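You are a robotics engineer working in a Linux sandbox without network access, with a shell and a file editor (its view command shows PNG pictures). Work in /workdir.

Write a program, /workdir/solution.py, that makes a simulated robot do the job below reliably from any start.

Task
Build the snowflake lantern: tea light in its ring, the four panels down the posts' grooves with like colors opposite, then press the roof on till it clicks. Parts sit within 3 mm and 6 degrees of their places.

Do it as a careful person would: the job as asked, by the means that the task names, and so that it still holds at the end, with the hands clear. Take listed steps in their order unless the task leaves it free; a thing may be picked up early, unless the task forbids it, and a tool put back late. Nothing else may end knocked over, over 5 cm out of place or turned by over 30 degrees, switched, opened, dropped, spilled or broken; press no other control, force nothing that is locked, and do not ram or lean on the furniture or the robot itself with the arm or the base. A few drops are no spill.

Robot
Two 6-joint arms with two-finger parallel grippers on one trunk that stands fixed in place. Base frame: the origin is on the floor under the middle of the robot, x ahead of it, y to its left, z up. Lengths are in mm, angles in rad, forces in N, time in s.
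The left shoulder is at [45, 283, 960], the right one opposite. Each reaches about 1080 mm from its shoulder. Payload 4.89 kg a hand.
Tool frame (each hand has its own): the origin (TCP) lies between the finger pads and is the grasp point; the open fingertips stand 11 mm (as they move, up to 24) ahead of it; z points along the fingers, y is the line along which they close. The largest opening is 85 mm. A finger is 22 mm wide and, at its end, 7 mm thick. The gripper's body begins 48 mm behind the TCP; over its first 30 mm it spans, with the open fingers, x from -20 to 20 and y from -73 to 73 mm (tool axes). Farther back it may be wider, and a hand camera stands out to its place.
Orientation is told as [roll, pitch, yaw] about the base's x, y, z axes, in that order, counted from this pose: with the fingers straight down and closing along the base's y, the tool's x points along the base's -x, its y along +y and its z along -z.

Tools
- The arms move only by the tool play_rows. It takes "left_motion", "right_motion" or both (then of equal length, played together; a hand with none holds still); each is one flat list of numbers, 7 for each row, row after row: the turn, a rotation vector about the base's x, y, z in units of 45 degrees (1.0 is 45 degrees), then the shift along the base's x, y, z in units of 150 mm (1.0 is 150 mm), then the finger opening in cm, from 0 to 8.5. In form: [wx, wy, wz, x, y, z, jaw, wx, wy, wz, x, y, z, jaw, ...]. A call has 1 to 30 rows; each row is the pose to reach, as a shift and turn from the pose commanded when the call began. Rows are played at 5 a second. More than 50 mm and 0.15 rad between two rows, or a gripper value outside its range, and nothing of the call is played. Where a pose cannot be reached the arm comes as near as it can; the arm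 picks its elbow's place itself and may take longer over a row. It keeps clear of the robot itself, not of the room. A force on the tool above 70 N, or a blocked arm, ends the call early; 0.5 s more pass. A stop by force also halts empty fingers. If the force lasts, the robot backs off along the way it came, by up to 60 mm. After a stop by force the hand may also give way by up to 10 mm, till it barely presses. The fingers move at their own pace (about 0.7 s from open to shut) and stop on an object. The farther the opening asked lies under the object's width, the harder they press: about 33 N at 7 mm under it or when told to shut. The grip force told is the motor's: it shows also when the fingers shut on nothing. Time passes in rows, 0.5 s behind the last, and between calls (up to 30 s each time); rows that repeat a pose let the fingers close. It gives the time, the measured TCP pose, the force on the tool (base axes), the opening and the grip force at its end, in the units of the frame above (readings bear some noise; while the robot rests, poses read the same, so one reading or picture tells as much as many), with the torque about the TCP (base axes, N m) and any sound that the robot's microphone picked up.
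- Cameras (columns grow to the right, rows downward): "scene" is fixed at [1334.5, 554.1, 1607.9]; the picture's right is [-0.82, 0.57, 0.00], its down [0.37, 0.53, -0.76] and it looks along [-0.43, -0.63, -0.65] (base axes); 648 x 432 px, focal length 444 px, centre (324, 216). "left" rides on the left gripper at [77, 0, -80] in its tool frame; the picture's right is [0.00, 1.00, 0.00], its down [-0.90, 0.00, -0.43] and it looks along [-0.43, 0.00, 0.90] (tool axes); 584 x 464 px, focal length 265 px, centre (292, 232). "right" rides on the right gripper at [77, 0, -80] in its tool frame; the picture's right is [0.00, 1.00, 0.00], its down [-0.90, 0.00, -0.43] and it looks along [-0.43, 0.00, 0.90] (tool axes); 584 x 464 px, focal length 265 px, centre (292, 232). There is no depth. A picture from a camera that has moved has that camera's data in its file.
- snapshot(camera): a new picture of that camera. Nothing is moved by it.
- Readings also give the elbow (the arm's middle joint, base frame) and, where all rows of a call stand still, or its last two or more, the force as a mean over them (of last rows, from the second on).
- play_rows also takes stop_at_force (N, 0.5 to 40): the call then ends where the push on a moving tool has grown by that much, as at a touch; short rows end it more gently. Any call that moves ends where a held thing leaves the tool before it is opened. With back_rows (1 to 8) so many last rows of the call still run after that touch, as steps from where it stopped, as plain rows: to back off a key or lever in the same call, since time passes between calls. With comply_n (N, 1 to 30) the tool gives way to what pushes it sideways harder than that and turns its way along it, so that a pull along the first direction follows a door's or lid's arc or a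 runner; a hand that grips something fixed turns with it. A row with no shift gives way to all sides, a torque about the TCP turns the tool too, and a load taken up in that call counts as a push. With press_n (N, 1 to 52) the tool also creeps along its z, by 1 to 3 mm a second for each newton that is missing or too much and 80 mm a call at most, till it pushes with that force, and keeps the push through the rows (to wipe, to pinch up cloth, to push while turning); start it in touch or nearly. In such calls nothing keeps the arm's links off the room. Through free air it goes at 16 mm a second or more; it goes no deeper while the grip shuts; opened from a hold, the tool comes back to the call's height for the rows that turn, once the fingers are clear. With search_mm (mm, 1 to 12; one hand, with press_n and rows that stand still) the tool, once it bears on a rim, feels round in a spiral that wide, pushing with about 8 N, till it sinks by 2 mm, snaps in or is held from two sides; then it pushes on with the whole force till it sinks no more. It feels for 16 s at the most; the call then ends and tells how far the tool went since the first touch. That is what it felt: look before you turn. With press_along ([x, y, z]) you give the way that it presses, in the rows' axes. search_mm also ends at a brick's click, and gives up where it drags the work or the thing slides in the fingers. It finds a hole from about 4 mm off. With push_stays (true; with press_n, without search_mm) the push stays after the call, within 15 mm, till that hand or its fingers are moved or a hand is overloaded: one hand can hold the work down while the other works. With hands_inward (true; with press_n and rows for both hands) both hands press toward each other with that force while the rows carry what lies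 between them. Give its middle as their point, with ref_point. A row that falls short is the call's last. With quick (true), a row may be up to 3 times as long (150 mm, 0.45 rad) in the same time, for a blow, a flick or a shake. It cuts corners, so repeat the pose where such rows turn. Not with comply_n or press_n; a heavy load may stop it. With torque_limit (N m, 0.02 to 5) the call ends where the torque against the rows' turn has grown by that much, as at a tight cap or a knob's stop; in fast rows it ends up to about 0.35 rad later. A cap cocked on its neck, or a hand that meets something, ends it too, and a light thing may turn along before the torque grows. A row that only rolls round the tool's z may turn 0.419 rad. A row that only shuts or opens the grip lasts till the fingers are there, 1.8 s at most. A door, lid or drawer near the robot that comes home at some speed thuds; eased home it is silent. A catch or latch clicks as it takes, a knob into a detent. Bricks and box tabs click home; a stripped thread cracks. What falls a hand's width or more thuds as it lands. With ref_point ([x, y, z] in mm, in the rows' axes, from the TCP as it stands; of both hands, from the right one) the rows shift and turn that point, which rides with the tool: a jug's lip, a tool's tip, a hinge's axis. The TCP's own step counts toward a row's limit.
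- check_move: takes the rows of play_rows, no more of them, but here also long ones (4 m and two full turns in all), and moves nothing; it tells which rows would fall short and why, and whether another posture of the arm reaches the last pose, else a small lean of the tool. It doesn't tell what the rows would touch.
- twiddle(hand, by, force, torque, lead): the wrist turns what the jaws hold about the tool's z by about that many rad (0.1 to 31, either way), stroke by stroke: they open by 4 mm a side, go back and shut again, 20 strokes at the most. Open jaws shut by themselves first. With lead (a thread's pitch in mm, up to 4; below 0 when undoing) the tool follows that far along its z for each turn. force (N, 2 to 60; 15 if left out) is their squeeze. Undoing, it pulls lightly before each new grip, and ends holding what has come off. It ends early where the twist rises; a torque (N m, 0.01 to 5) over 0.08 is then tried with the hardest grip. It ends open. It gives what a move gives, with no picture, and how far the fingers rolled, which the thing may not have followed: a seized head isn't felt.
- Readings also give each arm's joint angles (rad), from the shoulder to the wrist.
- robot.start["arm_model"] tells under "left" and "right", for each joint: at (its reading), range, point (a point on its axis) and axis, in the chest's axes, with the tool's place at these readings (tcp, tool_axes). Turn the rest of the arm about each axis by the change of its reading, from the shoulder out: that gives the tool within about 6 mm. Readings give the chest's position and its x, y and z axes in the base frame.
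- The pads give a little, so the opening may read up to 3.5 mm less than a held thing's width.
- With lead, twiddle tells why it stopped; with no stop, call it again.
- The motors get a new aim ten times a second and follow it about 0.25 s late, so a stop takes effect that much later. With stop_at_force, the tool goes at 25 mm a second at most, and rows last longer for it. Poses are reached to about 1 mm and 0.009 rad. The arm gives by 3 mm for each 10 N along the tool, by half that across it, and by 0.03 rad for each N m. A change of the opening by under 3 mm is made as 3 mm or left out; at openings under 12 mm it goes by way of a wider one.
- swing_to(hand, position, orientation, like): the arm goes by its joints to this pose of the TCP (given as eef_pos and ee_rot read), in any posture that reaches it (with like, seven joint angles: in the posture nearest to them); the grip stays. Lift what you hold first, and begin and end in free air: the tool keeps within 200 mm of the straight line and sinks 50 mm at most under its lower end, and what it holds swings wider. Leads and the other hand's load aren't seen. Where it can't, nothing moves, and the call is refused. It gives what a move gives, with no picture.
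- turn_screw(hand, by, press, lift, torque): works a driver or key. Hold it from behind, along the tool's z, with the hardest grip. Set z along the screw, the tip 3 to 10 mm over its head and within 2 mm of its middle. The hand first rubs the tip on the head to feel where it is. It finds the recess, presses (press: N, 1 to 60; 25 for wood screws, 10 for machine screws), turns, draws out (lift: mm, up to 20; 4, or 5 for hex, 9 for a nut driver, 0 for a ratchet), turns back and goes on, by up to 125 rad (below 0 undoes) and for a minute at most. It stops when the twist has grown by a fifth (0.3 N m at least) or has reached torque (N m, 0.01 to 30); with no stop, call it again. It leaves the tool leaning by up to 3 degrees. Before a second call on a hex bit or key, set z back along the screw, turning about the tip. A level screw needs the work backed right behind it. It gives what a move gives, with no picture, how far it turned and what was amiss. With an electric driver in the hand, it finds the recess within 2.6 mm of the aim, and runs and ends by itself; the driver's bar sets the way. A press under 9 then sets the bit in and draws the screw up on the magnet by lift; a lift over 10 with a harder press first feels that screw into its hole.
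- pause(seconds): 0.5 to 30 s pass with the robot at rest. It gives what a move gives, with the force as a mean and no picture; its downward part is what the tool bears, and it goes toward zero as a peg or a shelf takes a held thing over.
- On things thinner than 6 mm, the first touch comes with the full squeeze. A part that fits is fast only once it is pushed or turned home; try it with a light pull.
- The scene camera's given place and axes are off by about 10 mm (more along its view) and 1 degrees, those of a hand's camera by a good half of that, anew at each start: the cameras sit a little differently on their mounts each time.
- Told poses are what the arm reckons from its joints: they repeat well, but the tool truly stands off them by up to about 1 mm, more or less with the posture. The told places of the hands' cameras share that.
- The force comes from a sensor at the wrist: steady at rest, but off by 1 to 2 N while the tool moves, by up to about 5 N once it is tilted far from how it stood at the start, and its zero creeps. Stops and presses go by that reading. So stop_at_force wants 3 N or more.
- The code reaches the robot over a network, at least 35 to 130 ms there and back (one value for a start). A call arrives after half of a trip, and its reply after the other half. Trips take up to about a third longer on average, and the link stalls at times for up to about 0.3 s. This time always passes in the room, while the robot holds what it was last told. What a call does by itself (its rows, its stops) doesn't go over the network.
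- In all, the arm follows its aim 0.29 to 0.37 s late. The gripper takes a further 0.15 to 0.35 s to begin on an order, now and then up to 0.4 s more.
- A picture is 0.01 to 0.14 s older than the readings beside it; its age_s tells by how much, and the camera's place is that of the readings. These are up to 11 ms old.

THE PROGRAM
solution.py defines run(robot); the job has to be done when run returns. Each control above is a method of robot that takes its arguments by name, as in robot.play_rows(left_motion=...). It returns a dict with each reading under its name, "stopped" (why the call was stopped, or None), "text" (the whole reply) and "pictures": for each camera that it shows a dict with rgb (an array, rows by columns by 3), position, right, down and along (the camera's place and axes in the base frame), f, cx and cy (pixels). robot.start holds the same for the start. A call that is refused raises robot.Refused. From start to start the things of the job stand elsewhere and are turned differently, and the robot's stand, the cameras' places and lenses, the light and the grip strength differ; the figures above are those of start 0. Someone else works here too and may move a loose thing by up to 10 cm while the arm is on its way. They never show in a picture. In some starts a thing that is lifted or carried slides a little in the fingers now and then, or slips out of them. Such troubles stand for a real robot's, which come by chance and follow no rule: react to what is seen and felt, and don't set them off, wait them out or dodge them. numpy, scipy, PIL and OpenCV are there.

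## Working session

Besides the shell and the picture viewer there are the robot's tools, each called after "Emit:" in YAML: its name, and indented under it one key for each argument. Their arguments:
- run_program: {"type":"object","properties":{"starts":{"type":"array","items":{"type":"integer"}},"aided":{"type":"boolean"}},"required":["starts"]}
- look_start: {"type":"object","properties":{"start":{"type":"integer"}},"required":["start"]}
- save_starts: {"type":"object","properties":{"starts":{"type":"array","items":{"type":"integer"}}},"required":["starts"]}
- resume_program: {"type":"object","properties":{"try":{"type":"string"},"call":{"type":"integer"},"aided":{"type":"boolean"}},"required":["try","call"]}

Start 0 reads:
t: 0.0
left_eef_pos: [509.1, 234.4, 1122.7]
left_ee_rot: [-0.002, 0.0, 0.0]
left_force: [0.0, 0.0, 0.0]
left_wrist_torque: [0.0, 0.0, 0.0]
left_grip_width: 85.2
left_grip_force: 0.1
left_joint angles: [0.112, -0.058, 0.0, 1.679, 1.621, 1.569, 0.112]
left_elbow: [34.9, 416.0, 1383.9]
right_eef_pos: [542.7, -139.8, 1129.9]
right_ee_rot: [0.0, 0.0, 0.0]
right_force: [0.0, 0.0, 0.0]
right_wrist_torque: [0.0, 0.0, 0.0]
right_grip_width: 85.2
right_grip_force: 0.1
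right_joint angles: [0.283, 0.117, 0.0, 1.478, 1.597, 1.571, 0.283]
right_elbow: [105.9, -398.9, 1381.9]
chest position: [0.1, 0.0, 960.1]
chest axes: [[1.0, -0.0002, 0.0], [0.0002, 1.0, 0.0], [0.0, 0.0, 1.0]]
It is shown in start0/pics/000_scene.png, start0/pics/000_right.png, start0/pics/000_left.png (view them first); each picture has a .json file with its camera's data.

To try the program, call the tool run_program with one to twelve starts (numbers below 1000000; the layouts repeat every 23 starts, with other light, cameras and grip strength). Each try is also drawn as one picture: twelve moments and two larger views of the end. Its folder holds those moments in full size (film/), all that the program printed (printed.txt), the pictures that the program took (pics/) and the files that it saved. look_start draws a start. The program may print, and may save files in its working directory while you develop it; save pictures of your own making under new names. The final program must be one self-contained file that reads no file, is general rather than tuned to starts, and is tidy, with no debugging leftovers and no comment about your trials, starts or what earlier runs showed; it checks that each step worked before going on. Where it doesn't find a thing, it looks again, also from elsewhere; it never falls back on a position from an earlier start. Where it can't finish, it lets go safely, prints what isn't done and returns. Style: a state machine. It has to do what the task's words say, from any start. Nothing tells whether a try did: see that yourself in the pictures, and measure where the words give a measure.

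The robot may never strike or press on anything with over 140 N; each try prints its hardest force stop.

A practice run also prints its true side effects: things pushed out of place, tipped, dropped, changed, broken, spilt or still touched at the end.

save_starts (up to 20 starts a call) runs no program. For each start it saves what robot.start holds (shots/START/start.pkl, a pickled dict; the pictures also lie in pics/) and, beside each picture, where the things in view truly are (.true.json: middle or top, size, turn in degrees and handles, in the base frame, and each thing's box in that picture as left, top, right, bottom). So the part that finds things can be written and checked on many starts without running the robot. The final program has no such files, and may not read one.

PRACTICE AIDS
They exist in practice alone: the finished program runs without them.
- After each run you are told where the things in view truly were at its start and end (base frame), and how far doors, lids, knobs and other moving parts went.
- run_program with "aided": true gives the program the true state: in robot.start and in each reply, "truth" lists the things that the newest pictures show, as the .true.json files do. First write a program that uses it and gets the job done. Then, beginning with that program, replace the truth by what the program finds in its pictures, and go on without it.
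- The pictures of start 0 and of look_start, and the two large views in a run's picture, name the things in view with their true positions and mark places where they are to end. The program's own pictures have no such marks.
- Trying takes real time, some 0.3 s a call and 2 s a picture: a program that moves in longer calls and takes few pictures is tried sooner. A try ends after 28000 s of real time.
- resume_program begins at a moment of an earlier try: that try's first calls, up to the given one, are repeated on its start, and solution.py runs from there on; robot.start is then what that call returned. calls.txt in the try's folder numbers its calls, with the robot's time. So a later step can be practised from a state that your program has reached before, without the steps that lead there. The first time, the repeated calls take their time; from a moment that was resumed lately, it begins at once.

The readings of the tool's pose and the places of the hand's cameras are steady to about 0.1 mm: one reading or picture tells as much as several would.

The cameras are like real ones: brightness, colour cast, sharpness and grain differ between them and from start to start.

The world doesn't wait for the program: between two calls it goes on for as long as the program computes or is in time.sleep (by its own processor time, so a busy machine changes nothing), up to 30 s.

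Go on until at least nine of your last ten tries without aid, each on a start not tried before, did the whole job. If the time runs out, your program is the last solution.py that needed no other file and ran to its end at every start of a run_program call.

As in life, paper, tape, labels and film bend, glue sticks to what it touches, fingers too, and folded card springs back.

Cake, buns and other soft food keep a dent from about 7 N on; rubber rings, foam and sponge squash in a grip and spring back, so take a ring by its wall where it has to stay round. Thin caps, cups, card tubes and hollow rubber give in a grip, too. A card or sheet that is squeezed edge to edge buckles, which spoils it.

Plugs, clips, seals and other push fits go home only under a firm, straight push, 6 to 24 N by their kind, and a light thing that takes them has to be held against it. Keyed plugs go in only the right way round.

```bash
cd /workdir; ls -laR . | head -50; cat start0/pics/*.json; nproc; free -g; python3 -c "import cv2, numpy, scipy; print(cv2.__version__, numpy.__version__, scipy.__version__)"
```

```text
.:
total 16
drwxr-xr-x  4 agent agent 4096 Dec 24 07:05 .
drwxr-xr-x 22 root  root  4096 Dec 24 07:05 ..
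drwxr-xr-x  2 agent agent 4096 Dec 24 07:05 pics
drwxr-xr-x  3 agent agent 4096 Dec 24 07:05 start0

./pics:
total 8
drwxr-xr-x 2 agent agent 4096 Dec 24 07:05 .
drwxr-xr-x 4 agent agent 4096 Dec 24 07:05 ..

./start0:
total 12
drwxr-xr-x 3 agent agent 4096 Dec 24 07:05 .
drwxr-xr-x 4 agent agent 4096 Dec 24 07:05 ..
drwxr-xr-x 2 agent agent 4096 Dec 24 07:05 pics

./start0/pics:
total 1200
drwxr-xr-x 2 agent agent   4096 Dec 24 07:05 .
drwxr-xr-x 3 agent agent   4096 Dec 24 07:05 ..
-rw-r--r-- 1 agent agent    193 Jan  1  1970 000_left.json
-rw-r--r-- 1 agent agent 379007 Jan  1  1970 000_left.png
-rw-r--r-- 1 agent agent    192 Jan  1  1970 000_right.json
-rw-r--r-- 1 agent agent 380972 Jan  1  1970 000_right.png
-rw-r--r-- 1 agent agent    196 Jan  1  1970 000_scene.json
-rw-r--r-- 1 agent agent 441724 Jan  1  1970 000_scene.png
{"position": [431.9, 234.6, 1202.8], "right": [-0.0003, 1.0, -0.0004], "down": [0.903, 0.0005, 0.4297], "along": [0.4297, -0.0003, -0.903], "f": 264.8, "cx": 292.0, "cy": 232.0, "age_s": 0.031}{"position": [465.6, -139.9, 1209.5], "right": [-0.0004, 1.0, 0.0014], "down": [0.9034, -0.0002, 0.429], "along": [0.429, 0.0014, -0.9034], "f": 264.8, "cx": 292.0, "cy": 232.0, "age_s": 0.04}{"position": [1334.5, 554.1, 1607.9], "right": [-0.8234, 0.5674, 0.0], "down": [0.3661, 0.5313, -0.764], "along": [-0.4335, -0.6291, -0.6453], "f": 444.0, "cx": 324.0, "cy": 216.0, "age_s": 0.022}2
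               total        used        free      shared  buff/cache   available
Mem:               3           0           3           0           0           3
Swap:              0           0           0
4.12.0 2.3.5 1.16.1
```

View /workdir/start0/pics/000_scene.png

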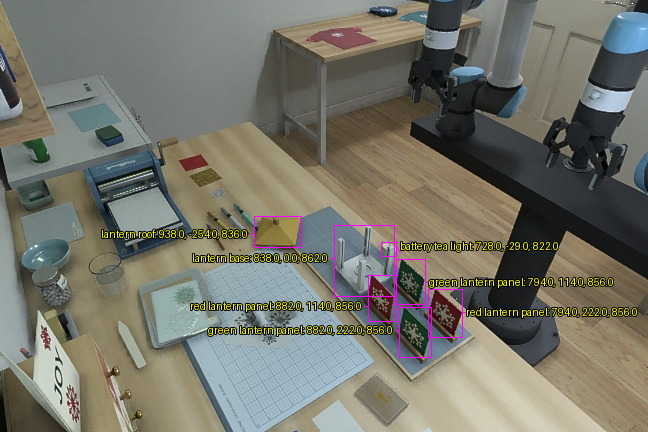

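View /workdir/start0/pics/000_right.png

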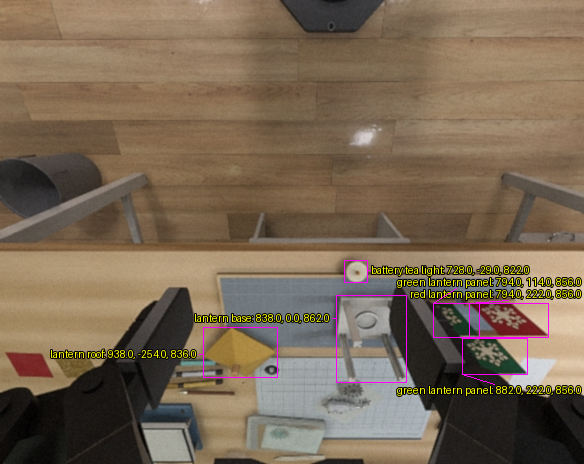

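View /workdir/start0/pics/000_left.png

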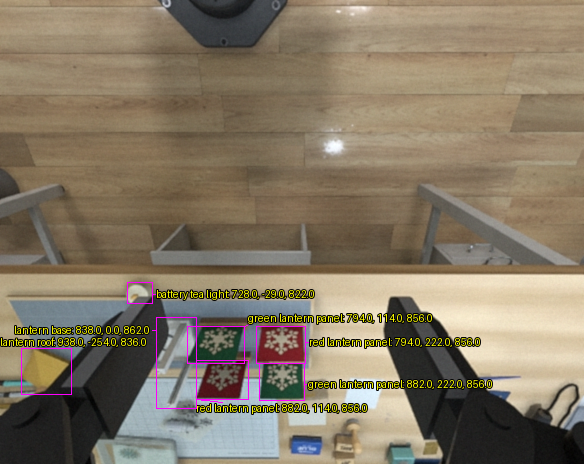

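Emit:
save_starts:
  starts: [0,1,2,3,4,5,6,7,8,9,10,11]

```text
shots/0: start.pkl, pics/000_scene.true.json, pics/000_right.true.json, pics/000_left.true.json
shots/1: start.pkl, pics/000_scene.true.json, pics/000_right.true.json, pics/000_left.true.json
shots/2: start.pkl, pics/000_scene.true.json, pics/000_right.true.json, pics/000_left.true.json
shots/3: start.pkl, pics/000_scene.true.json, pics/000_right.true.json, pics/000_left.true.json
shots/4: start.pkl, pics/000_scene.true.json, pics/000_right.true.json, pics/000_left.true.json
shots/5: start.pkl, pics/000_scene.true.json, pics/000_right.true.json, pics/000_left.true.json
shots/6: start.pkl, pics/000_scene.true.json, pics/000_right.true.json, pics/000_left.true.json
shots/7: start.pkl, pics/000_scene.true.json, pics/000_right.true.json, pics/000_left.true.json
shots/8: start.pkl, pics/000_scene.true.json, pics/000_right.true.json, pics/000_left.true.json
shots/9: start.pkl, pics/000_scene.true.json, pics/000_right.true.json, pics/000_left.true.json
shots/10: start.pkl, pics/000_scene.true.json, pics/000_right.true.json, pics/000_left.true.json
shots/11: start.pkl, pics/000_scene.true.json, pics/000_right.true.json, pics/000_left.true.json
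```

Emit:
look_start:
  start: 1

```text
t: 0.0
left_eef_pos: [520.2, 208.0, 1112.1]
left_ee_rot: [0.0, 0.0, 0.0]
left_force: [0.0, 0.0, 0.0]
left_wrist_torque: [0.0, 0.0, 0.0]
left_grip_width: 85.3
left_grip_force: 0.0
left_joint angles: [0.164, -0.005, 0.0, 1.655, 1.649, 1.571, 0.162]
left_elbow: [57.0, 413.2, 1385.0]
right_eef_pos: [513.1, -225.2, 1163.8]
right_ee_rot: [0.0, 0.0, 0.0]
right_force: [0.0, 0.0, 0.0]
right_wrist_torque: [0.0, 0.0, 0.0]
right_grip_width: 85.3
right_grip_force: 0.0
right_joint angles: [0.131, -0.038, 0.0, 1.555, 1.517, 1.571, 0.131]
right_elbow: [43.2, -414.9, 1385.0]
chest position: [0.1, 0.0, 960.1]
chest axes: [[1.0, -0.0002, 0.0], [0.0002, 1.0, 0.0], [0.0, 0.0, 1.0]]
pictures: runs/002_start1/pics/000_scene.png, runs/002_start1/pics/000_right.png, runs/002_start1/pics/000_left.png
```

Emit:
save_starts:
  starts: [12,13,14,15,16,17,18,19,20,21,22]

```text
shots/12: start.pkl, pics/000_scene.true.json, pics/000_right.true.json, pics/000_left.true.json
shots/13: start.pkl, pics/000_scene.true.json, pics/000_right.true.json, pics/000_left.true.json
shots/14: start.pkl, pics/000_scene.true.json, pics/000_right.true.json, pics/000_left.true.json
shots/15: start.pkl, pics/000_scene.true.json, pics/000_right.true.json, pics/000_left.true.json
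shots/16: start.pkl, pics/000_scene.true.json, pics/000_right.true.json, pics/000_left.true.json
shots/17: start.pkl, pics/000_scene.true.json, pics/000_right.true.json, pics/000_left.true.json
shots/18: start.pkl, pics/000_scene.true.json, pics/000_right.true.json, pics/000_left.true.json
shots/19: start.pkl, pics/000_scene.true.json, pics/000_right.true.json, pics/000_left.true.json
shots/20: start.pkl, pics/000_scene.true.json, pics/000_right.true.json, pics/000_left.true.json
shots/21: start.pkl, pics/000_scene.true.json, pics/000_right.true.json, pics/000_left.true.json
shots/22: start.pkl, pics/000_scene.true.json, pics/000_right.true.json, pics/000_left.true.json
```

```bash
cd /workdir; cat shots/0/pics/000_scene.true.json; echo; python3 -c "
import pickle
s=pickle.load(open('shots/0/start.pkl','rb'))
for k,v in s.items():
    if k=='pictures':
        for c,p in v.items(): print(c,{a:(b if a!='rgb' else b.shape) for a,b in p.items()})
    else: print(k,':',v)
"
```

```text
{"time_s": 0.0, "things": [{"name": "battery tea light", "centre": [728.0, -29.0, 822.0], "size": [36.0, 36.0, 35.0], "yaw": 88.0, "tilt": 20, "foot_top_z": [799.0, 845.0], "box": [381, 242, 396, 256]}, {"name": "red lantern panel", "centre": [794.0, 222.0, 856.0], "size": [76.0, 2.0, 94.0], "yaw": -90.0, "tilt": 2, "foot_top_z": [809.0, 903.0], "box": [428, 289, 462, 337]}, {"name": "green lantern panel", "centre": [882.0, 222.0, 856.0], "size": [76.0, 2.0, 94.0], "yaw": -90.0, "tilt": 2, "foot_top_z": [809.0, 903.0], "box": [399, 307, 431, 357]}, {"name": "red lantern panel", "centre": [882.0, 114.0, 856.0], "size": [76.0, 2.0, 94.0], "yaw": -90.0, "tilt": 2, "foot_top_z": [809.0, 903.0], "box": [368, 275, 394, 321]}, {"name": "green lantern panel", "centre": [794.0, 114.0, 856.0], "size":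 [76.0, 2.0, 94.0], "yaw": -90.0, "tilt": 2, "foot_top_z": [809.0, 903.0], "box": [396, 259, 425, 304]}, {"name": "lantern roof", "centre": [938.0, -254.0, 836.0], "size": [112.0, 112.0, 57.0], "yaw": -39.0, "tilt": 3, "foot_top_z": [803.0, 868.0], "box": [254, 216, 301, 247]}, {"name": "lantern base", "centre": [838.0, 0.0, 862.0], "size": [104.0, 104.0, 107.0], "yaw": -90.0, "tilt": 0, "foot_top_z": [809.0, 916.0], "box": [334, 225, 394, 296]}]}
stopped : None
text : t: 0.0
left_eef_pos: [509.1, 234.4, 1122.7]
left_ee_rot: [-0.002, 0.0, 0.0]
left_force: [0.0, 0.0, 0.0]
left_wrist_torque: [0.0, 0.0, 0.0]
left_grip_width: 85.2
left_grip_force: 0.1
left_joint angles: [0.112, -0.058, 0.0, 1.679, 1.621, 1.569, 0.112]
left_elbow: [34.9, 416.0, 1383.9]
right_eef_pos: [542.7, -139.8, 1129.9]
right_ee_rot: [0.0, 0.0, 0.0]
right_force: [0.0, 0.0, 0.0]
right_wrist_torque: [0.0, 0.0, 0.0]
right_grip_width: 85.2
right_grip_force: 0.1
right_joint angles: [0.283, 0.117, 0.0, 1.478, 1.597, 1.571, 0.283]
right_elbow: [105.9, -398.9, 1381.9]
chest position: [0.1, 0.0, 960.1]
chest axes: [[1.0, -0.0002, 0.0], [0.0002, 1.0, 0.0], [0.0, 0.0, 1.0]]
t : 0.0
left_eef_pos : [509.1, 234.4, 1122.7]
left_ee_rot : [-0.002, 0.0, 0.0]
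left_force : [0.0, 0.0, 0.0]
left_wrist_torque : [0.0, 0.0, 0.0]
left_grip_width : 85.2
left_grip_force : 0.1
left_joint angles : [0.112, -0.058, 0.0, 1.679, 1.621, 1.569, 0.112]
left_elbow : [34.9, 416.0, 1383.9]
right_eef_pos : [542.7, -139.8, 1129.9]
right_ee_rot : [0.0, 0.0, 0.0]
right_force : [0.0, 0.0, 0.0]
right_wrist_torque : [0.0, 0.0, 0.0]
right_grip_width : 85.2
right_grip_force : 0.1
right_joint angles : [0.283, 0.117, 0.0, 1.478, 1.597, 1.571, 0.283]
right_elbow : [105.9, -398.9, 1381.9]
chest position : [0.1, 0.0, 960.1]
chest axes : [[1.0, -0.0002, 0.0], [0.0002, 1.0, 0.0], [0.0, 0.0, 1.0]]
scene {'position': array([1334.5,  554.1, 1607.9]), 'right': array([-0.8234,  0.5674,  0.    ]), 'down': array([ 0.3661,  0.5313, -0.764 ]), 'along': array([-0.4335, -0.6291, -0.6453]), 'f': 444.0, 'cx': 324.0, 'cy': 216.0, 'age_s': 0.022, 'rgb': (432, 648, 3)}
right {'position': array([ 465.6, -139.9, 1209.5]), 'right': array([-4.0e-04,  1.0e+00,  1.4e-03]), 'down': array([ 9.034e-01, -2.000e-04,  4.290e-01]), 'along': array([ 0.429 ,  0.0014, -0.9034]), 'f': 264.8, 'cx': 292.0, 'cy': 232.0, 'age_s': 0.04, 'rgb': (464, 584, 3)}
left {'position': array([ 431.9,  234.6, 1202.8]), 'right': array([-3.e-04,  1.e+00, -4.e-04]), 'down': array([9.030e-01, 5.000e-04, 4.297e-01]), 'along': array([ 4.297e-01, -3.000e-04, -9.030e-01]), 'f': 264.8, 'cx': 292.0, 'cy': 232.0, 'age_s': 0.031, 'rgb': (464, 584, 3)}
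arm_model : {'left': {'at': [0.1117, -0.05812, 0.0, 1.67883, 1.62141, 1.56975, 0.11205], 'range': [[-2.96706, 2.96706], [-1.65806, 1.95477], [0.0, 0.0], [0.03491, 2.86234], [-1.15192, 4.76475], [-2.96706, 2.96706], [-3.05433, 3.05433]], 'point': [[60.0, 420.0, 0.0], [44.6, 282.9, 0.0], [44.6, 282.9, 0.0], [34.7, 415.8, 424.3], [423.8, 372.2, 404.7], [409.6, 246.0, 404.7], [509.1, 234.7, 304.8]], 'axis': [[0.0, 0.0, -1.0], [0.1114, 0.9938, 0.0], [0.0, 0.0, 0.0], [0.1114, 0.9938, 0.0], [-0.1114, -0.9938, 0.0], [0.9938, -0.1114, 0.0007], [-0.0005, 0.001, 1.0]], 'slides': [False, False, False, False, False, False, False], 'tcp': [509.2, 234.6, 162.7], 'tool_axes': [[-1.0, -0.0005, -0.0005], [-0.0005, 1.0, -0.001], [0.0005, -0.001, -1.0]]}, 'right': {'at': [0.28327, 0.11746, 0.0, 1.47899, 1.59663, 1.56992, 0.28257], 'range': [[-2.96706, 2.96706], [-1.65806, 1.95477], [0.0, 0.0], [0.03491, 2.86234], [-1.15192, 4.76475], [-2.96706, 2.96706], [-3.05433, 3.05433]], 'point': [[60.0, -420.0, 0.0], [21.4, -287.5, 0.0], [21.4, -287.5, 0.0], [105.9, -399.4, 422.1], [482.1, -289.8, 412.0], [446.7, -167.9, 412.0], [542.7, -139.9, 312.0]], 'axis': [[0.0, 0.0, 1.0], [-0.2795, 0.9602, 0.0], [0.0, 0.0, 0.0], [-0.2795, 0.9602, 0.0], [0.2795, -0.9602, 0.0], [-0.9602, -0.2795, -0.0001], [-0.0001, 0.0008, -1.0]], 'slides': [False, False, False, False, False, False, False], 'tcp': [542.6, -139.8, 170.0], 'tool_axes': [[-1.0, -0.0007, 0.0001], [-0.0007, 1.0, 0.0008], [-0.0001, 0.0008, -1.0]]}}
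```

```bash
cd /workdir; python3 -c "
import json,pickle
for i in range(23):
    t={}
    print('---',i)
    s=pickle.load(open(f'shots/{i}/start.pkl','rb'))
    print('  L',s['left_eef_pos'],'R',s['right_eef_pos'],'scene',s['pictures']['scene']['position'],s['pictures']['scene']['f'],s['pictures']['left']['f'],s['pictures']['right']['f'], s['chest position'])
    seen=set()
    for c in ['scene','left','right']:
        for th in json.load(open(f'shots/{i}/pics/000_{c}.true.json'))['things']:
            k=(th['name'],tuple(th['centre']))
            if k in seen: continue
            seen.add(k)
            print('  ',c[0],th['name'],th['centre'],th['size'],th['yaw'],th.get('tilt'),th['foot_top_z'], {a:b for a,b in th.items() if a not in ('name','centre','size','yaw','tilt','foot_top_z','box')})
"
```

```text
--- 0
  L [509.1, 234.4, 1122.7] R [542.7, -139.8, 1129.9] scene [1334.5  554.1 1607.9] 444.0 264.8 264.8 [0.1, 0.0, 960.1]
   s battery tea light [728.0, -29.0, 822.0] [36.0, 36.0, 35.0] 88.0 20 [799.0, 845.0] {}
   s red lantern panel [794.0, 222.0, 856.0] [76.0, 2.0, 94.0] -90.0 2 [809.0, 903.0] {}
   s green lantern panel [882.0, 222.0, 856.0] [76.0, 2.0, 94.0] -90.0 2 [809.0, 903.0] {}
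   s red lantern panel [882.0, 114.0, 856.0] [76.0, 2.0, 94.0] -90.0 2 [809.0, 903.0] {}
   s green lantern panel [794.0, 114.0, 856.0] [76.0, 2.0, 94.0] -90.0 2 [809.0, 903.0] {}
   s lantern roof [938.0, -254.0, 836.0] [112.0, 112.0, 57.0] -39.0 3 [803.0, 868.0] {}
   s lantern base [838.0, 0.0, 862.0] [104.0, 104.0, 107.0] -90.0 0 [809.0, 916.0] {}
--- 1
  L [520.2, 208.0, 1112.1] R [513.1, -225.2, 1163.8] scene [1037.5  365.1 1877.3] 491.8 264.8 264.8 [0.1, 0.0, 960.1]
   s battery tea light [726.0, -185.0, 822.0] [36.0, 36.0, 35.0] -132.0 18 [797.0, 846.0] {}
   s red lantern panel [794.0, 172.0, 856.0] [76.0, 2.0, 94.0] -90.0 2 [809.0, 903.0] {}
   s green lantern panel [882.0, 172.0, 856.0] [76.0, 2.0, 94.0] -90.0 2 [809.0, 903.0] {}
   s red lantern panel [882.0, 64.0, 856.0] [76.0, 2.0, 94.0] -90.0 2 [809.0, 903.0] {}
   s green lantern panel [794.0, 64.0, 856.0] [76.0, 2.0, 94.0] -90.0 2 [809.0, 903.0] {}
   s lantern roof [878.0, -308.0, 837.0] [112.0, 112.0, 57.0] -6.0 0 [809.0, 866.0] {}
--- 2
  L [478.4, 291.8, 1127.2] R [535.4, -166.2, 1123.4] scene [1409.9  569.3 1599.8] 420.6 264.8 264.8 [0.0, -0.0, 959.9]
   s battery tea light [724.0, 10.0, 822.0] [36.0, 36.0, 35.0] -49.0 16 [798.0, 846.0] {}
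   s red lantern panel [794.0, 172.0, 856.0] [76.0, 2.0, 94.0] -90.0 2 [809.0, 903.0] {}
   s green lantern panel [882.0, 172.0, 856.0] [76.0, 2.0, 94.0] -90.0 2 [809.0, 903.0] {}
   s red lantern panel [882.0, 64.0, 856.0] [76.0, 2.0, 94.0] -90.0 2 [809.0, 903.0] {}
   s green lantern panel [794.0, 64.0, 856.0] [76.0, 2.0, 94.0] -90.0 2 [809.0, 903.0] {}
   s lantern roof [885.0, -291.0, 837.0] [112.0, 112.0, 57.0] 81.0 0 [809.0, 866.0] {}
   s lantern base [838.0, -50.0, 862.0] [104.0, 104.0, 107.0] -90.0 0 [809.0, 916.0] {}
--- 3
  L [517.0, 216.4, 1127.2] R [514.3, -222.4, 1130.1] scene [ 670.2  373.9 1834.6] 415.3 264.8 264.8 [0.1, -0.0, 960.1]
   s battery tea light [892.0, -139.0, 824.0] [36.0, 36.0, 35.0] 74.0 29 [797.0, 850.0] {}
   s red lantern panel [744.0, 172.0, 856.0] [76.0, 2.0, 94.0] -90.0 2 [809.0, 903.0] {}
   s green lantern panel [832.0, 172.0, 856.0] [76.0, 2.0, 94.0] -90.0 2 [809.0, 903.0] {}
   s red lantern panel [832.0, 64.0, 856.0] [76.0, 2.0, 94.0] -90.0 2 [809.0, 903.0] {}
   s green lantern panel [744.0, 64.0, 856.0] [76.0, 2.0, 94.0] -90.0 2 [809.0, 903.0] {}
   s lantern roof [843.0, -265.0, 837.0] [112.0, 112.0, 57.0] -81.0 0 [809.0, 866.0] {}
   s lantern base [788.0, -50.0, 862.0] [104.0, 104.0, 107.0] -90.0 0 [809.0, 916.0] {}
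--- 4
  L [527.7, 189.3, 1170.1] R [651.7, -338.2, 1120.6] scene [ 746.7  336.4 1889.8] 431.4 264.8 264.8 [0.1, -0.0, 959.9]
   s battery tea light [930.0, -194.0, 826.0] [36.0, 36.0, 35.0] -50.0 0 [809.0, 844.0] {}
   s red lantern panel [794.0, 72.0, 856.0] [76.0, 2.0, 94.0] -90.0 2 [809.0, 903.0] {}
   s green lantern panel [882.0, 72.0, 856.0] [76.0, 2.0, 94.0] -90.0 2 [809.0, 903.0] {}
   s red lantern panel [882.0, -36.0, 856.0] [76.0, 2.0, 94.0] -90.0 2 [809.0, 903.0] {}
   s green lantern panel [794.0, -36.0, 856.0] [76.0, 2.0, 94.0] -90.0 2 [809.0, 903.0] {}
   s lantern roof [802.0, -386.0, 837.0] [112.0, 112.0, 57.0] -132.0 0 [809.0, 866.0] {}
   s lantern base [838.0, -150.0, 862.0] [104.0, 104.0, 107.0] -90.0 0 [809.0, 916.0] {}
   s lantern project board [838.0, -150.0, 812.0] [560.0, 190.0, 25.0] -90.0 0 [800.0, 825.0] {}
--- 5
  L [627.0, 378.9, 1142.4] R [524.9, -195.7, 1116.9] scene [ 395.4  332.4 1908.3] 496.9 264.8 264.8 [-0.0, 0.2, 960.0]
   s battery tea light [727.0, -14.0, 822.0] [36.0, 36.0, 35.0] 158.0 18 [798.0, 846.0] {}
   s red lantern panel [794.0, 222.0, 856.0] [76.0, 2.0, 94.0] -90.0 2 [809.0, 903.0] {}
   s green lantern panel [882.0, 222.0, 856.0] [76.0, 2.0, 94.0] -90.0 2 [809.0, 903.0] {}
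   s red lantern panel [882.0, 114.0, 856.0] [76.0, 2.0, 94.0] -90.0 2 [809.0, 903.0] {}
   s green lantern panel [794.0, 114.0, 856.0] [76.0, 2.0, 94.0] -90.0 2 [809.0, 903.0] {}
   s lantern roof [881.0, -269.0, 837.0] [112.0, 112.0, 57.0] 24.0 0 [809.0, 866.0] {}
--- 6
  L [506.7, 239.4, 1144.0] R [541.5, -147.6, 1127.5] scene [  216.8 -1029.1  1562.3] 465.7 264.8 264.8 [0.2, 0.0, 960.1]
   s battery tea light [702.0, -113.0, 826.0] [36.0, 36.0, 35.0] -110.0 0 [809.0, 844.0] {}
   s red lantern panel [744.0, 222.0, 856.0] [76.0, 2.0, 94.0] -90.0 2 [809.0, 903.0] {}
   s green lantern panel [832.0, 222.0, 856.0] [76.0, 2.0, 94.0] -90.0 2 [809.0, 903.0] {}
   s red lantern panel [832.0, 114.0, 856.0] [76.0, 2.0, 94.0] -90.0 2 [809.0, 903.0] {}
   s green lantern panel [744.0, 114.0, 856.0] [76.0, 2.0, 94.0] -90.0 2 [809.0, 903.0] {}
   s lantern roof [766.0, -273.0, 837.0] [112.0, 112.0, 57.0] 69.0 0 [809.0, 866.0] {}
   s lantern base [788.0, 0.0, 862.0] [104.0, 104.0, 107.0] -90.0 0 [809.0, 916.0] {}
   s lantern project board [788.0, 0.0, 812.0] [560.0, 190.0, 25.0] -90.0 0 [800.0, 825.0] {}
--- 7
  L [520.8, 208.0, 1120.9] R [541.4, -145.3, 1116.6] scene [1339.9  579.7 1578.4] 462.4 264.8 264.8 [0.1, 0.0, 960.1]
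   s battery tea light [726.0, -168.0, 822.0] [36.0, 36.0, 35.0] 151.0 18 [798.0, 846.0] {}
   s red lantern panel [794.0, 222.0, 856.0] [76.0, 2.0, 94.0] -90.0 2 [809.0, 903.0] {}
   s green lantern panel [882.0, 222.0, 856.0] [76.0, 2.0, 94.0] -90.0 2 [809.0, 903.0] {}
   s red lantern panel [882.0, 114.0, 856.0] [76.0, 2.0, 94.0] -90.0 2 [809.0, 903.0] {}
   s green lantern panel [794.0, 114.0, 856.0] [76.0, 2.0, 94.0] -90.0 2 [809.0, 903.0] {}
   s lantern roof [928.0, -179.0, 837.0] [112.0, 112.0, 57.0] 70.0 0 [809.0, 866.0] {}
   s lantern base [838.0, 0.0, 862.0] [104.0, 104.0, 107.0] -90.0 0 [809.0, 916.0] {}
--- 8
  L [609.6, 313.2, 1091.2] R [499.4, -253.7, 1134.6] scene [ 930.4  462.  1899.6] 493.4 264.8 264.8 [0.0, 0.1, 959.9]
   s battery tea light [750.0, -209.0, 826.0] [36.0, 36.0, 35.0] 58.0 0 [809.0, 844.0] {}
   s red lantern panel [794.0, 172.0, 856.0] [76.0, 2.0, 94.0] -90.0 2 [809.0, 903.0] {}
   s green lantern panel [882.0, 172.0, 856.0] [76.0, 2.0, 94.0] -90.0 2 [809.0, 903.0] {}
   s red lantern panel [882.0, 64.0, 856.0] [76.0, 2.0, 94.0] -90.0 2 [809.0, 903.0] {}
   s green lantern panel [794.0, 64.0, 856.0] [76.0, 2.0, 94.0] -90.0 2 [809.0, 903.0] {}
   s lantern roof [874.0, -198.0, 837.0] [112.0, 112.0, 57.0] 14.0 0 [809.0, 866.0] {}
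--- 9
  L [503.6, 245.6, 1129.2] R [501.2, -250.7, 1135.4] scene [  814.9 -1380.4  1624.3] 517.3 264.8 264.8 [0.0, -0.1, 959.9]
   s battery tea light [732.0, -21.0, 823.0] [36.0, 36.0, 35.0] -21.0 26 [797.0, 849.0] {}
   s red lantern panel [794.0, 72.0, 856.0] [76.0, 2.0, 94.0] -90.0 2 [809.0, 903.0] {}
   s green lantern panel [882.0, 72.0, 856.0] [76.0, 2.0, 94.0] -90.0 2 [809.0, 903.0] {}
   s red lantern panel [882.0, -36.0, 856.0] [76.0, 2.0, 94.0] -90.0 2 [809.0, 903.0] {}
   s green lantern panel [794.0, -36.0, 856.0] [76.0, 2.0, 94.0] -90.0 2 [809.0, 903.0] {}
   s lantern roof [866.0, -440.0, 836.0] [112.0, 112.0, 57.0] -14.0 8 [799.0, 874.0] {}
--- 10
  L [638.4, 281.5, 1079.5] R [627.6, -217.4, 1101.3] scene [ 866.6  377.8 1940.1] 467.2 264.8 264.8 [0.0, -0.0, 960.0]
   s battery tea light [680.0, 47.0, 823.0] [36.0, 36.0, 35.0] 176.0 22 [799.0, 846.0] {}
   s red lantern panel [744.0, 172.0, 856.0] [76.0, 2.0, 94.0] -90.0 2 [809.0, 903.0] {}
   s green lantern panel [832.0, 172.0, 856.0] [76.0, 2.0, 94.0] -90.0 2 [809.0, 903.0] {}
   s red lantern panel [832.0, 64.0, 856.0] [76.0, 2.0, 94.0] -90.0 2 [809.0, 903.0] {}
   s green lantern panel [744.0, 64.0, 856.0] [76.0, 2.0, 94.0] -90.0 2 [809.0, 903.0] {}
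   s lantern roof [733.0, -267.0, 837.0] [112.0, 112.0, 57.0] -102.0 0 [809.0, 866.0] {}
   s lantern base [788.0, -50.0, 862.0] [104.0, 104.0, 107.0] -90.0 0 [809.0, 916.0] {}
   s lantern project board [788.0, -50.0, 812.0] [560.0, 190.0, 25.0] -90.0 0 [800.0, 825.0] {}
   s large acrylic block [955.0, 225.0, 806.0] [84.0, 64.0, 12.0] -82.0 0 [800.0, 812.0] {}
   s white background card [970.0, 350.0, 800.0] [75.0, 100.0, 0.0] -94.0 0 [800.0, 800.0] {}
--- 11
  L [529.4, 325.5, 1068.1] R [533.9, -170.1, 1098.1] scene [ 781.   554.9 1793.1] 451.9 264.8 264.8 [-0.2, 0.0, 960.1]
   s battery tea light [926.0, 109.0, 826.0] [36.0, 36.0, 35.0] 70.0 0 [809.0, 844.0] {}
   s red lantern panel [794.0, 272.0, 856.0] [76.0, 2.0, 94.0] -90.0 2 [809.0, 903.0] {}
   s green lantern panel [882.0, 272.0, 856.0] [76.0, 2.0, 94.0] -90.0 2 [809.0, 903.0] {}
   s red lantern panel [882.0, 164.0, 856.0] [76.0, 2.0, 94.0] -90.0 2 [809.0, 903.0] {}
   s green lantern panel [794.0, 164.0, 856.0] [76.0, 2.0, 94.0] -90.0 2 [809.0, 903.0] {}
   s lantern roof [866.0, -100.0, 837.0] [112.0, 112.0, 57.0] 93.0 0 [809.0, 866.0] {}
--- 12
  L [510.4, 231.9, 1146.1] R [538.6, -249.2, 1134.7] scene [ 518.6  342.8 1837. ] 434.7 264.8 264.8 [-0.0, -0.1, 960.1]
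   s battery tea light [861.0, -210.0, 826.0] [36.0, 36.0, 35.0] -49.0 0 [809.0, 844.0] {}
   s red lantern panel [744.0, 122.0, 856.0] [76.0, 2.0, 94.0] -90.0 2 [809.0, 903.0] {}
   s green lantern panel [832.0, 122.0, 856.0] [76.0, 2.0, 94.0] -90.0 2 [809.0, 903.0] {}
   s red lantern panel [832.0, 14.0, 856.0] [76.0, 2.0, 94.0] -90.0 2 [809.0, 903.0] {}
   s green lantern panel [744.0, 14.0, 856.0] [76.0, 2.0, 94.0] -90.0 2 [809.0, 903.0] {}
   s lantern roof [776.0, -393.0, 836.0] [112.0, 112.0, 57.0] 135.0 6 [799.0, 873.0] {}
   s lantern base [788.0, -100.0, 862.0] [104.0, 104.0, 107.0] -90.0 0 [809.0, 916.0] {}
   s lantern project board [788.0, -100.0, 812.0] [560.0, 190.0, 25.0] -90.0 0 [800.0, 825.0] {}
--- 13
  L [399.5, 592.3, 1072.2] R [368.8, -638.8, 1089.4] scene [ 153.1 -988.7 1818.9] 518.5 264.8 264.8 [-0.1, -0.0, 960.1]
   s battery tea light [913.0, -275.0, 826.0] [36.0, 36.0, 35.0] 21.0 0 [809.0, 844.0] {}
   s red lantern panel [794.0, 122.0, 856.0] [76.0, 2.0, 94.0] -90.0 2 [809.0, 903.0] {}
   s green lantern panel [882.0, 122.0, 856.0] [76.0, 2.0, 94.0] -90.0 2 [809.0, 903.0] {}
   s red lantern panel [882.0, 14.0, 856.0] [76.0, 2.0, 94.0] -90.0 2 [809.0, 903.0] {}
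   s green lantern panel [794.0, 14.0, 856.0] [76.0, 2.0, 94.0] -90.0 2 [809.0, 903.0] {}
   s lantern roof [805.0, -387.0, 837.0] [112.0, 112.0, 57.0] -88.0 9 [799.0, 874.0] {}
--- 14
  L [548.2, 116.6, 1084.6] R [559.3, -346.6, 1166.7] scene [ 510.4  561.8 2022.9] 589.5 264.8 264.8 [-0.0, 0.0, 960.0]
   s battery tea light [731.0, -257.0, 823.0] [36.0, 36.0, 35.0] 92.0 23 [799.0, 846.0] {}
   s red lantern panel [794.0, 72.0, 856.0] [76.0, 2.0, 94.0] -90.0 2 [809.0, 903.0] {}
   s green lantern panel [882.0, 72.0, 856.0] [76.0, 2.0, 94.0] -90.0 2 [809.0, 903.0] {}
   s red lantern panel [882.0, -36.0, 856.0] [76.0, 2.0, 94.0] -90.0 2 [809.0, 903.0] {}
   s green lantern panel [794.0, -36.0, 856.0] [76.0, 2.0, 94.0] -90.0 2 [809.0, 903.0] {}
   s lantern roof [917.0, -349.0, 837.0] [112.0, 112.0, 57.0] 48.0 0 [809.0, 866.0] {}
--- 15
  L [597.2, 240.9, 1156.0] R [539.4, -154.1, 1151.5] scene [1313.5  309.5 1870. ] 442.6 264.8 264.8 [0.1, -0.1, 960.1]
   s battery tea light [722.0, -112.0, 821.0] [36.0, 36.0, 35.0] 37.0 15 [798.0, 845.0] {}
   s red lantern panel [794.0, 222.0, 856.0] [76.0, 2.0, 94.0] -90.0 2 [809.0, 903.0] {}
   s green lantern panel [882.0, 222.0, 856.0] [76.0, 2.0, 94.0] -90.0 2 [809.0, 903.0] {}
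   s red lantern panel [882.0, 114.0, 856.0] [76.0, 2.0, 94.0] -90.0 2 [809.0, 903.0] {}
   s green lantern panel [794.0, 114.0, 856.0] [76.0, 2.0, 94.0] -90.0 2 [809.0, 903.0] {}
   s lantern roof [899.0, -205.0, 837.0] [112.0, 112.0, 57.0] -125.0 0 [809.0, 866.0] {}
--- 16
  L [609.9, 418.1, 1086.6] R [556.4, -67.8, 1096.9] scene [  852.  -1051.   1777.5] 421.1 264.8 264.8 [0.0, -0.0, 960.0]
   s battery tea light [830.0, 113.0, 826.0] [36.0, 36.0, 35.0] 131.0 0 [809.0, 844.0] {}
   s red lantern panel [694.0, 272.0, 856.0] [76.0, 2.0, 94.0] -90.0 2 [809.0, 903.0] {}
   s green lantern panel [782.0, 272.0, 856.0] [76.0, 2.0, 94.0] -90.0 2 [809.0, 903.0] {}
   s red lantern panel [782.0, 164.0, 856.0] [76.0, 2.0, 94.0] -90.0 2 [809.0, 903.0] {}
   s green lantern panel [694.0, 164.0, 856.0] [76.0, 2.0, 94.0] -90.0 2 [809.0, 903.0] {}
   s lantern roof [830.0, -127.0, 837.0] [112.0, 112.0, 57.0] 24.0 0 [809.0, 866.0] {}
   s lantern base [738.0, 50.0, 862.0] [104.0, 104.0, 107.0] -90.0 0 [809.0, 916.0] {}
   s lantern project board [738.0, 50.0, 812.0] [560.0, 190.0, 25.0] -90.0 0 [800.0, 825.0] {}
   s large acrylic block [905.0, 325.0, 806.0] [84.0, 64.0, 12.0] -82.0 0 [800.0, 812.0] {}
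   s white background card [920.0, 450.0, 800.0] [75.0, 100.0, 0.0] -94.0 0 [800.0, 800.0] {}
   s art brush [865.0, 670.0, 805.0] [225.0, 9.0, 10.0] -88.0 0 [800.0, 810.0] {}
--- 17
  L [526.2, 193.1, 1086.2] R [513.6, -318.0, 1120.1] scene [ 769.1  580.5 1594.2] 593.5 264.8 264.8 [-0.1, -0.1, 960.0]
   s battery tea light [800.0, -253.0, 826.0] [36.0, 36.0, 35.0] 81.0 0 [809.0, 844.0] {}
   s red lantern panel [694.0, 72.0, 856.0] [76.0, 2.0, 94.0] -90.0 2 [809.0, 903.0] {}
   s green lantern panel [782.0, 72.0, 856.0] [76.0, 2.0, 94.0] -90.0 2 [809.0, 903.0] {}
   s red lantern panel [782.0, -36.0, 856.0] [76.0, 2.0, 94.0] -90.0 2 [809.0, 903.0] {}
   s green lantern panel [694.0, -36.0, 856.0] [76.0, 2.0, 94.0] -90.0 2 [809.0, 903.0] {}
   s lantern roof [679.0, -328.0, 837.0] [112.0, 112.0, 57.0] 37.0 0 [809.0, 866.0] {}
   s lantern base [738.0, -150.0, 862.0] [104.0, 104.0, 107.0] -90.0 0 [809.0, 916.0] {}
   s lantern project board [738.0, -150.0, 812.0] [560.0, 190.0, 25.0] -90.0 0 [800.0, 825.0] {}
--- 18
  L [533.2, 297.7, 1104.9] R [582.0, -215.6, 1119.6] scene [1176.4  478.4 1830.8] 460.2 264.8 264.8 [0.0, -0.2, 960.1]
   s battery tea light [837.0, 30.0, 826.0] [36.0, 36.0, 35.0] 116.0 0 [809.0, 844.0] {}
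   s red lantern panel [794.0, 122.0, 856.0] [76.0, 2.0, 94.0] -90.0 2 [809.0, 903.0] {}
   s green lantern panel [882.0, 122.0, 856.0] [76.0, 2.0, 94.0] -90.0 2 [809.0, 903.0] {}
   s red lantern panel [882.0, 14.0, 856.0] [76.0, 2.0, 94.0] -90.0 2 [809.0, 903.0] {}
   s green lantern panel [794.0, 14.0, 856.0] [76.0, 2.0, 94.0] -90.0 2 [809.0, 903.0] {}
   s lantern roof [893.0, -329.0, 837.0] [112.0, 112.0, 57.0] 148.0 0 [809.0, 866.0] {}
   s lantern base [838.0, -100.0, 862.0] [104.0, 104.0, 107.0] -90.0 0 [809.0, 916.0] {}
   s lantern project board [838.0, -100.0, 812.0] [560.0, 190.0, 25.0] -90.0 0 [800.0, 825.0] {}
--- 19
  L [504.0, 245.6, 1136.7] R [526.4, -192.7, 1105.8] scene [1381.3  359.3 1789.3] 479.3 264.8 264.8 [-0.2, -0.2, 960.1]
   s battery tea light [724.0, -108.0, 822.0] [36.0, 36.0, 35.0] -48.0 16 [798.0, 846.0] {}
   s red lantern panel [794.0, 172.0, 856.0] [76.0, 2.0, 94.0] -90.0 2 [809.0, 903.0] {}
   s green lantern panel [882.0, 172.0, 856.0] [76.0, 2.0, 94.0] -90.0 2 [809.0, 903.0] {}
   s red lantern panel [882.0, 64.0, 856.0] [76.0, 2.0, 94.0] -90.0 2 [809.0, 903.0] {}
   s green lantern panel [794.0, 64.0, 856.0] [76.0, 2.0, 94.0] -90.0 2 [809.0, 903.0] {}
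   s lantern roof [830.0, -313.0, 837.0] [112.0, 112.0, 57.0] 132.0 0 [809.0, 866.0] {}
   s lantern base [838.0, -50.0, 862.0] [104.0, 104.0, 107.0] -90.0 0 [809.0, 916.0] {}
--- 20
  L [621.8, 282.7, 1136.3] R [574.9, -293.6, 1086.4] scene [  698.9 -1277.5  1581.3] 502.4 264.8 264.8 [0.2, 0.1, 959.8]
   s battery tea light [770.0, -158.0, 826.0] [36.0, 36.0, 35.0] 104.0 0 [809.0, 844.0] {}
   s red lantern panel [794.0, 172.0, 856.0] [76.0, 2.0, 94.0] -90.0 2 [809.0, 903.0] {}
   s green lantern panel [882.0, 172.0, 856.0] [76.0, 2.0, 94.0] -90.0 2 [809.0, 903.0] {}
   s red lantern panel [882.0, 64.0, 856.0] [76.0, 2.0, 94.0] -90.0 2 [809.0, 903.0] {}
   s green lantern panel [794.0, 64.0, 856.0] [76.0, 2.0, 94.0] -90.0 2 [809.0, 903.0] {}
   s lantern roof [823.0, -316.0, 837.0] [112.0, 112.0, 57.0] -147.0 0 [809.0, 866.0] {}
   s lantern base [838.0, -50.0, 862.0] [104.0, 104.0, 107.0] -90.0 0 [809.0, 916.0] {}
--- 21
  L [536.9, 163.6, 1069.6] R [524.6, -196.6, 1127.6] scene [ 845.6  413.  1783.4] 460.3 264.8 264.8 [-0.2, 0.0, 960.1]
   s battery tea light [845.0, -194.0, 826.0] [36.0, 36.0, 35.0] -17.0 0 [809.0, 844.0] {}
   s red lantern panel [794.0, 122.0, 856.0] [76.0, 2.0, 94.0] -90.0 2 [809.0, 903.0] {}
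   s green lantern panel [882.0, 122.0, 856.0] [76.0, 2.0, 94.0] -90.0 2 [809.0, 903.0] {}
   s red lantern panel [882.0, 14.0, 856.0] [76.0, 2.0, 94.0] -90.0 2 [809.0, 903.0] {}
   s green lantern panel [794.0, 14.0, 856.0] [76.0, 2.0, 94.0] -90.0 2 [809.0, 903.0] {}
   s lantern roof [825.0, -337.0, 837.0] [112.0, 112.0, 57.0] 78.0 0 [809.0, 866.0] {}
   s lantern base [838.0, -100.0, 862.0] [104.0, 104.0, 107.0] -90.0 0 [809.0, 916.0] {}
--- 22
  L [588.4, 386.8, 1080.5] R [540.5, -148.5, 1086.5] scene [1290.3  375.6 1926.2] 440.7 264.8 264.8 [-0.1, -0.0, 959.8]
   s battery tea light [943.0, 186.0, 824.0] [36.0, 36.0, 35.0] 158.0 29 [797.0, 850.0] {}
   s red lantern panel [794.0, 272.0, 856.0] [76.0, 2.0, 94.0] -90.0 2 [809.0, 903.0] {}
   s green lantern panel [882.0, 272.0, 856.0] [76.0, 2.0, 94.0] -90.0 2 [809.0, 903.0] {}
   s red lantern panel [882.0, 164.0, 856.0] [76.0, 2.0, 94.0] -90.0 2 [809.0, 903.0] {}
   s green lantern panel [794.0, 164.0, 856.0] [76.0, 2.0, 94.0] -90.0 2 [809.0, 903.0] {}
   s lantern roof [869.0, -99.0, 837.0] [112.0, 112.0, 57.0] 93.0 0 [809.0, 866.0] {}
   s lantern base [838.0, 50.0, 862.0] [104.0, 104.0, 107.0] -90.0 0 [809.0, 916.0] {}
```

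```bash
cd /workdir; mkdir -p v; python3 -c "
import cv2, numpy as np
for k,rng in enumerate([range(0,6),range(6,12),range(12,18),range(17,23)]):
    ims=[cv2.imread(f'shots/{i}/pics/000_scene.png') for i in rng]
    cv2.imwrite(f'v/scenes{k}.png',np.vstack([np.hstack(ims[:3]),np.hstack(ims[3:])]))
"; ls shots/0/pics
```

```text
000_left.json
000_left.png
000_left.true.json
000_right.json
000_right.png
000_right.true.json
000_scene.json
000_scene.png
000_scene.true.json
```

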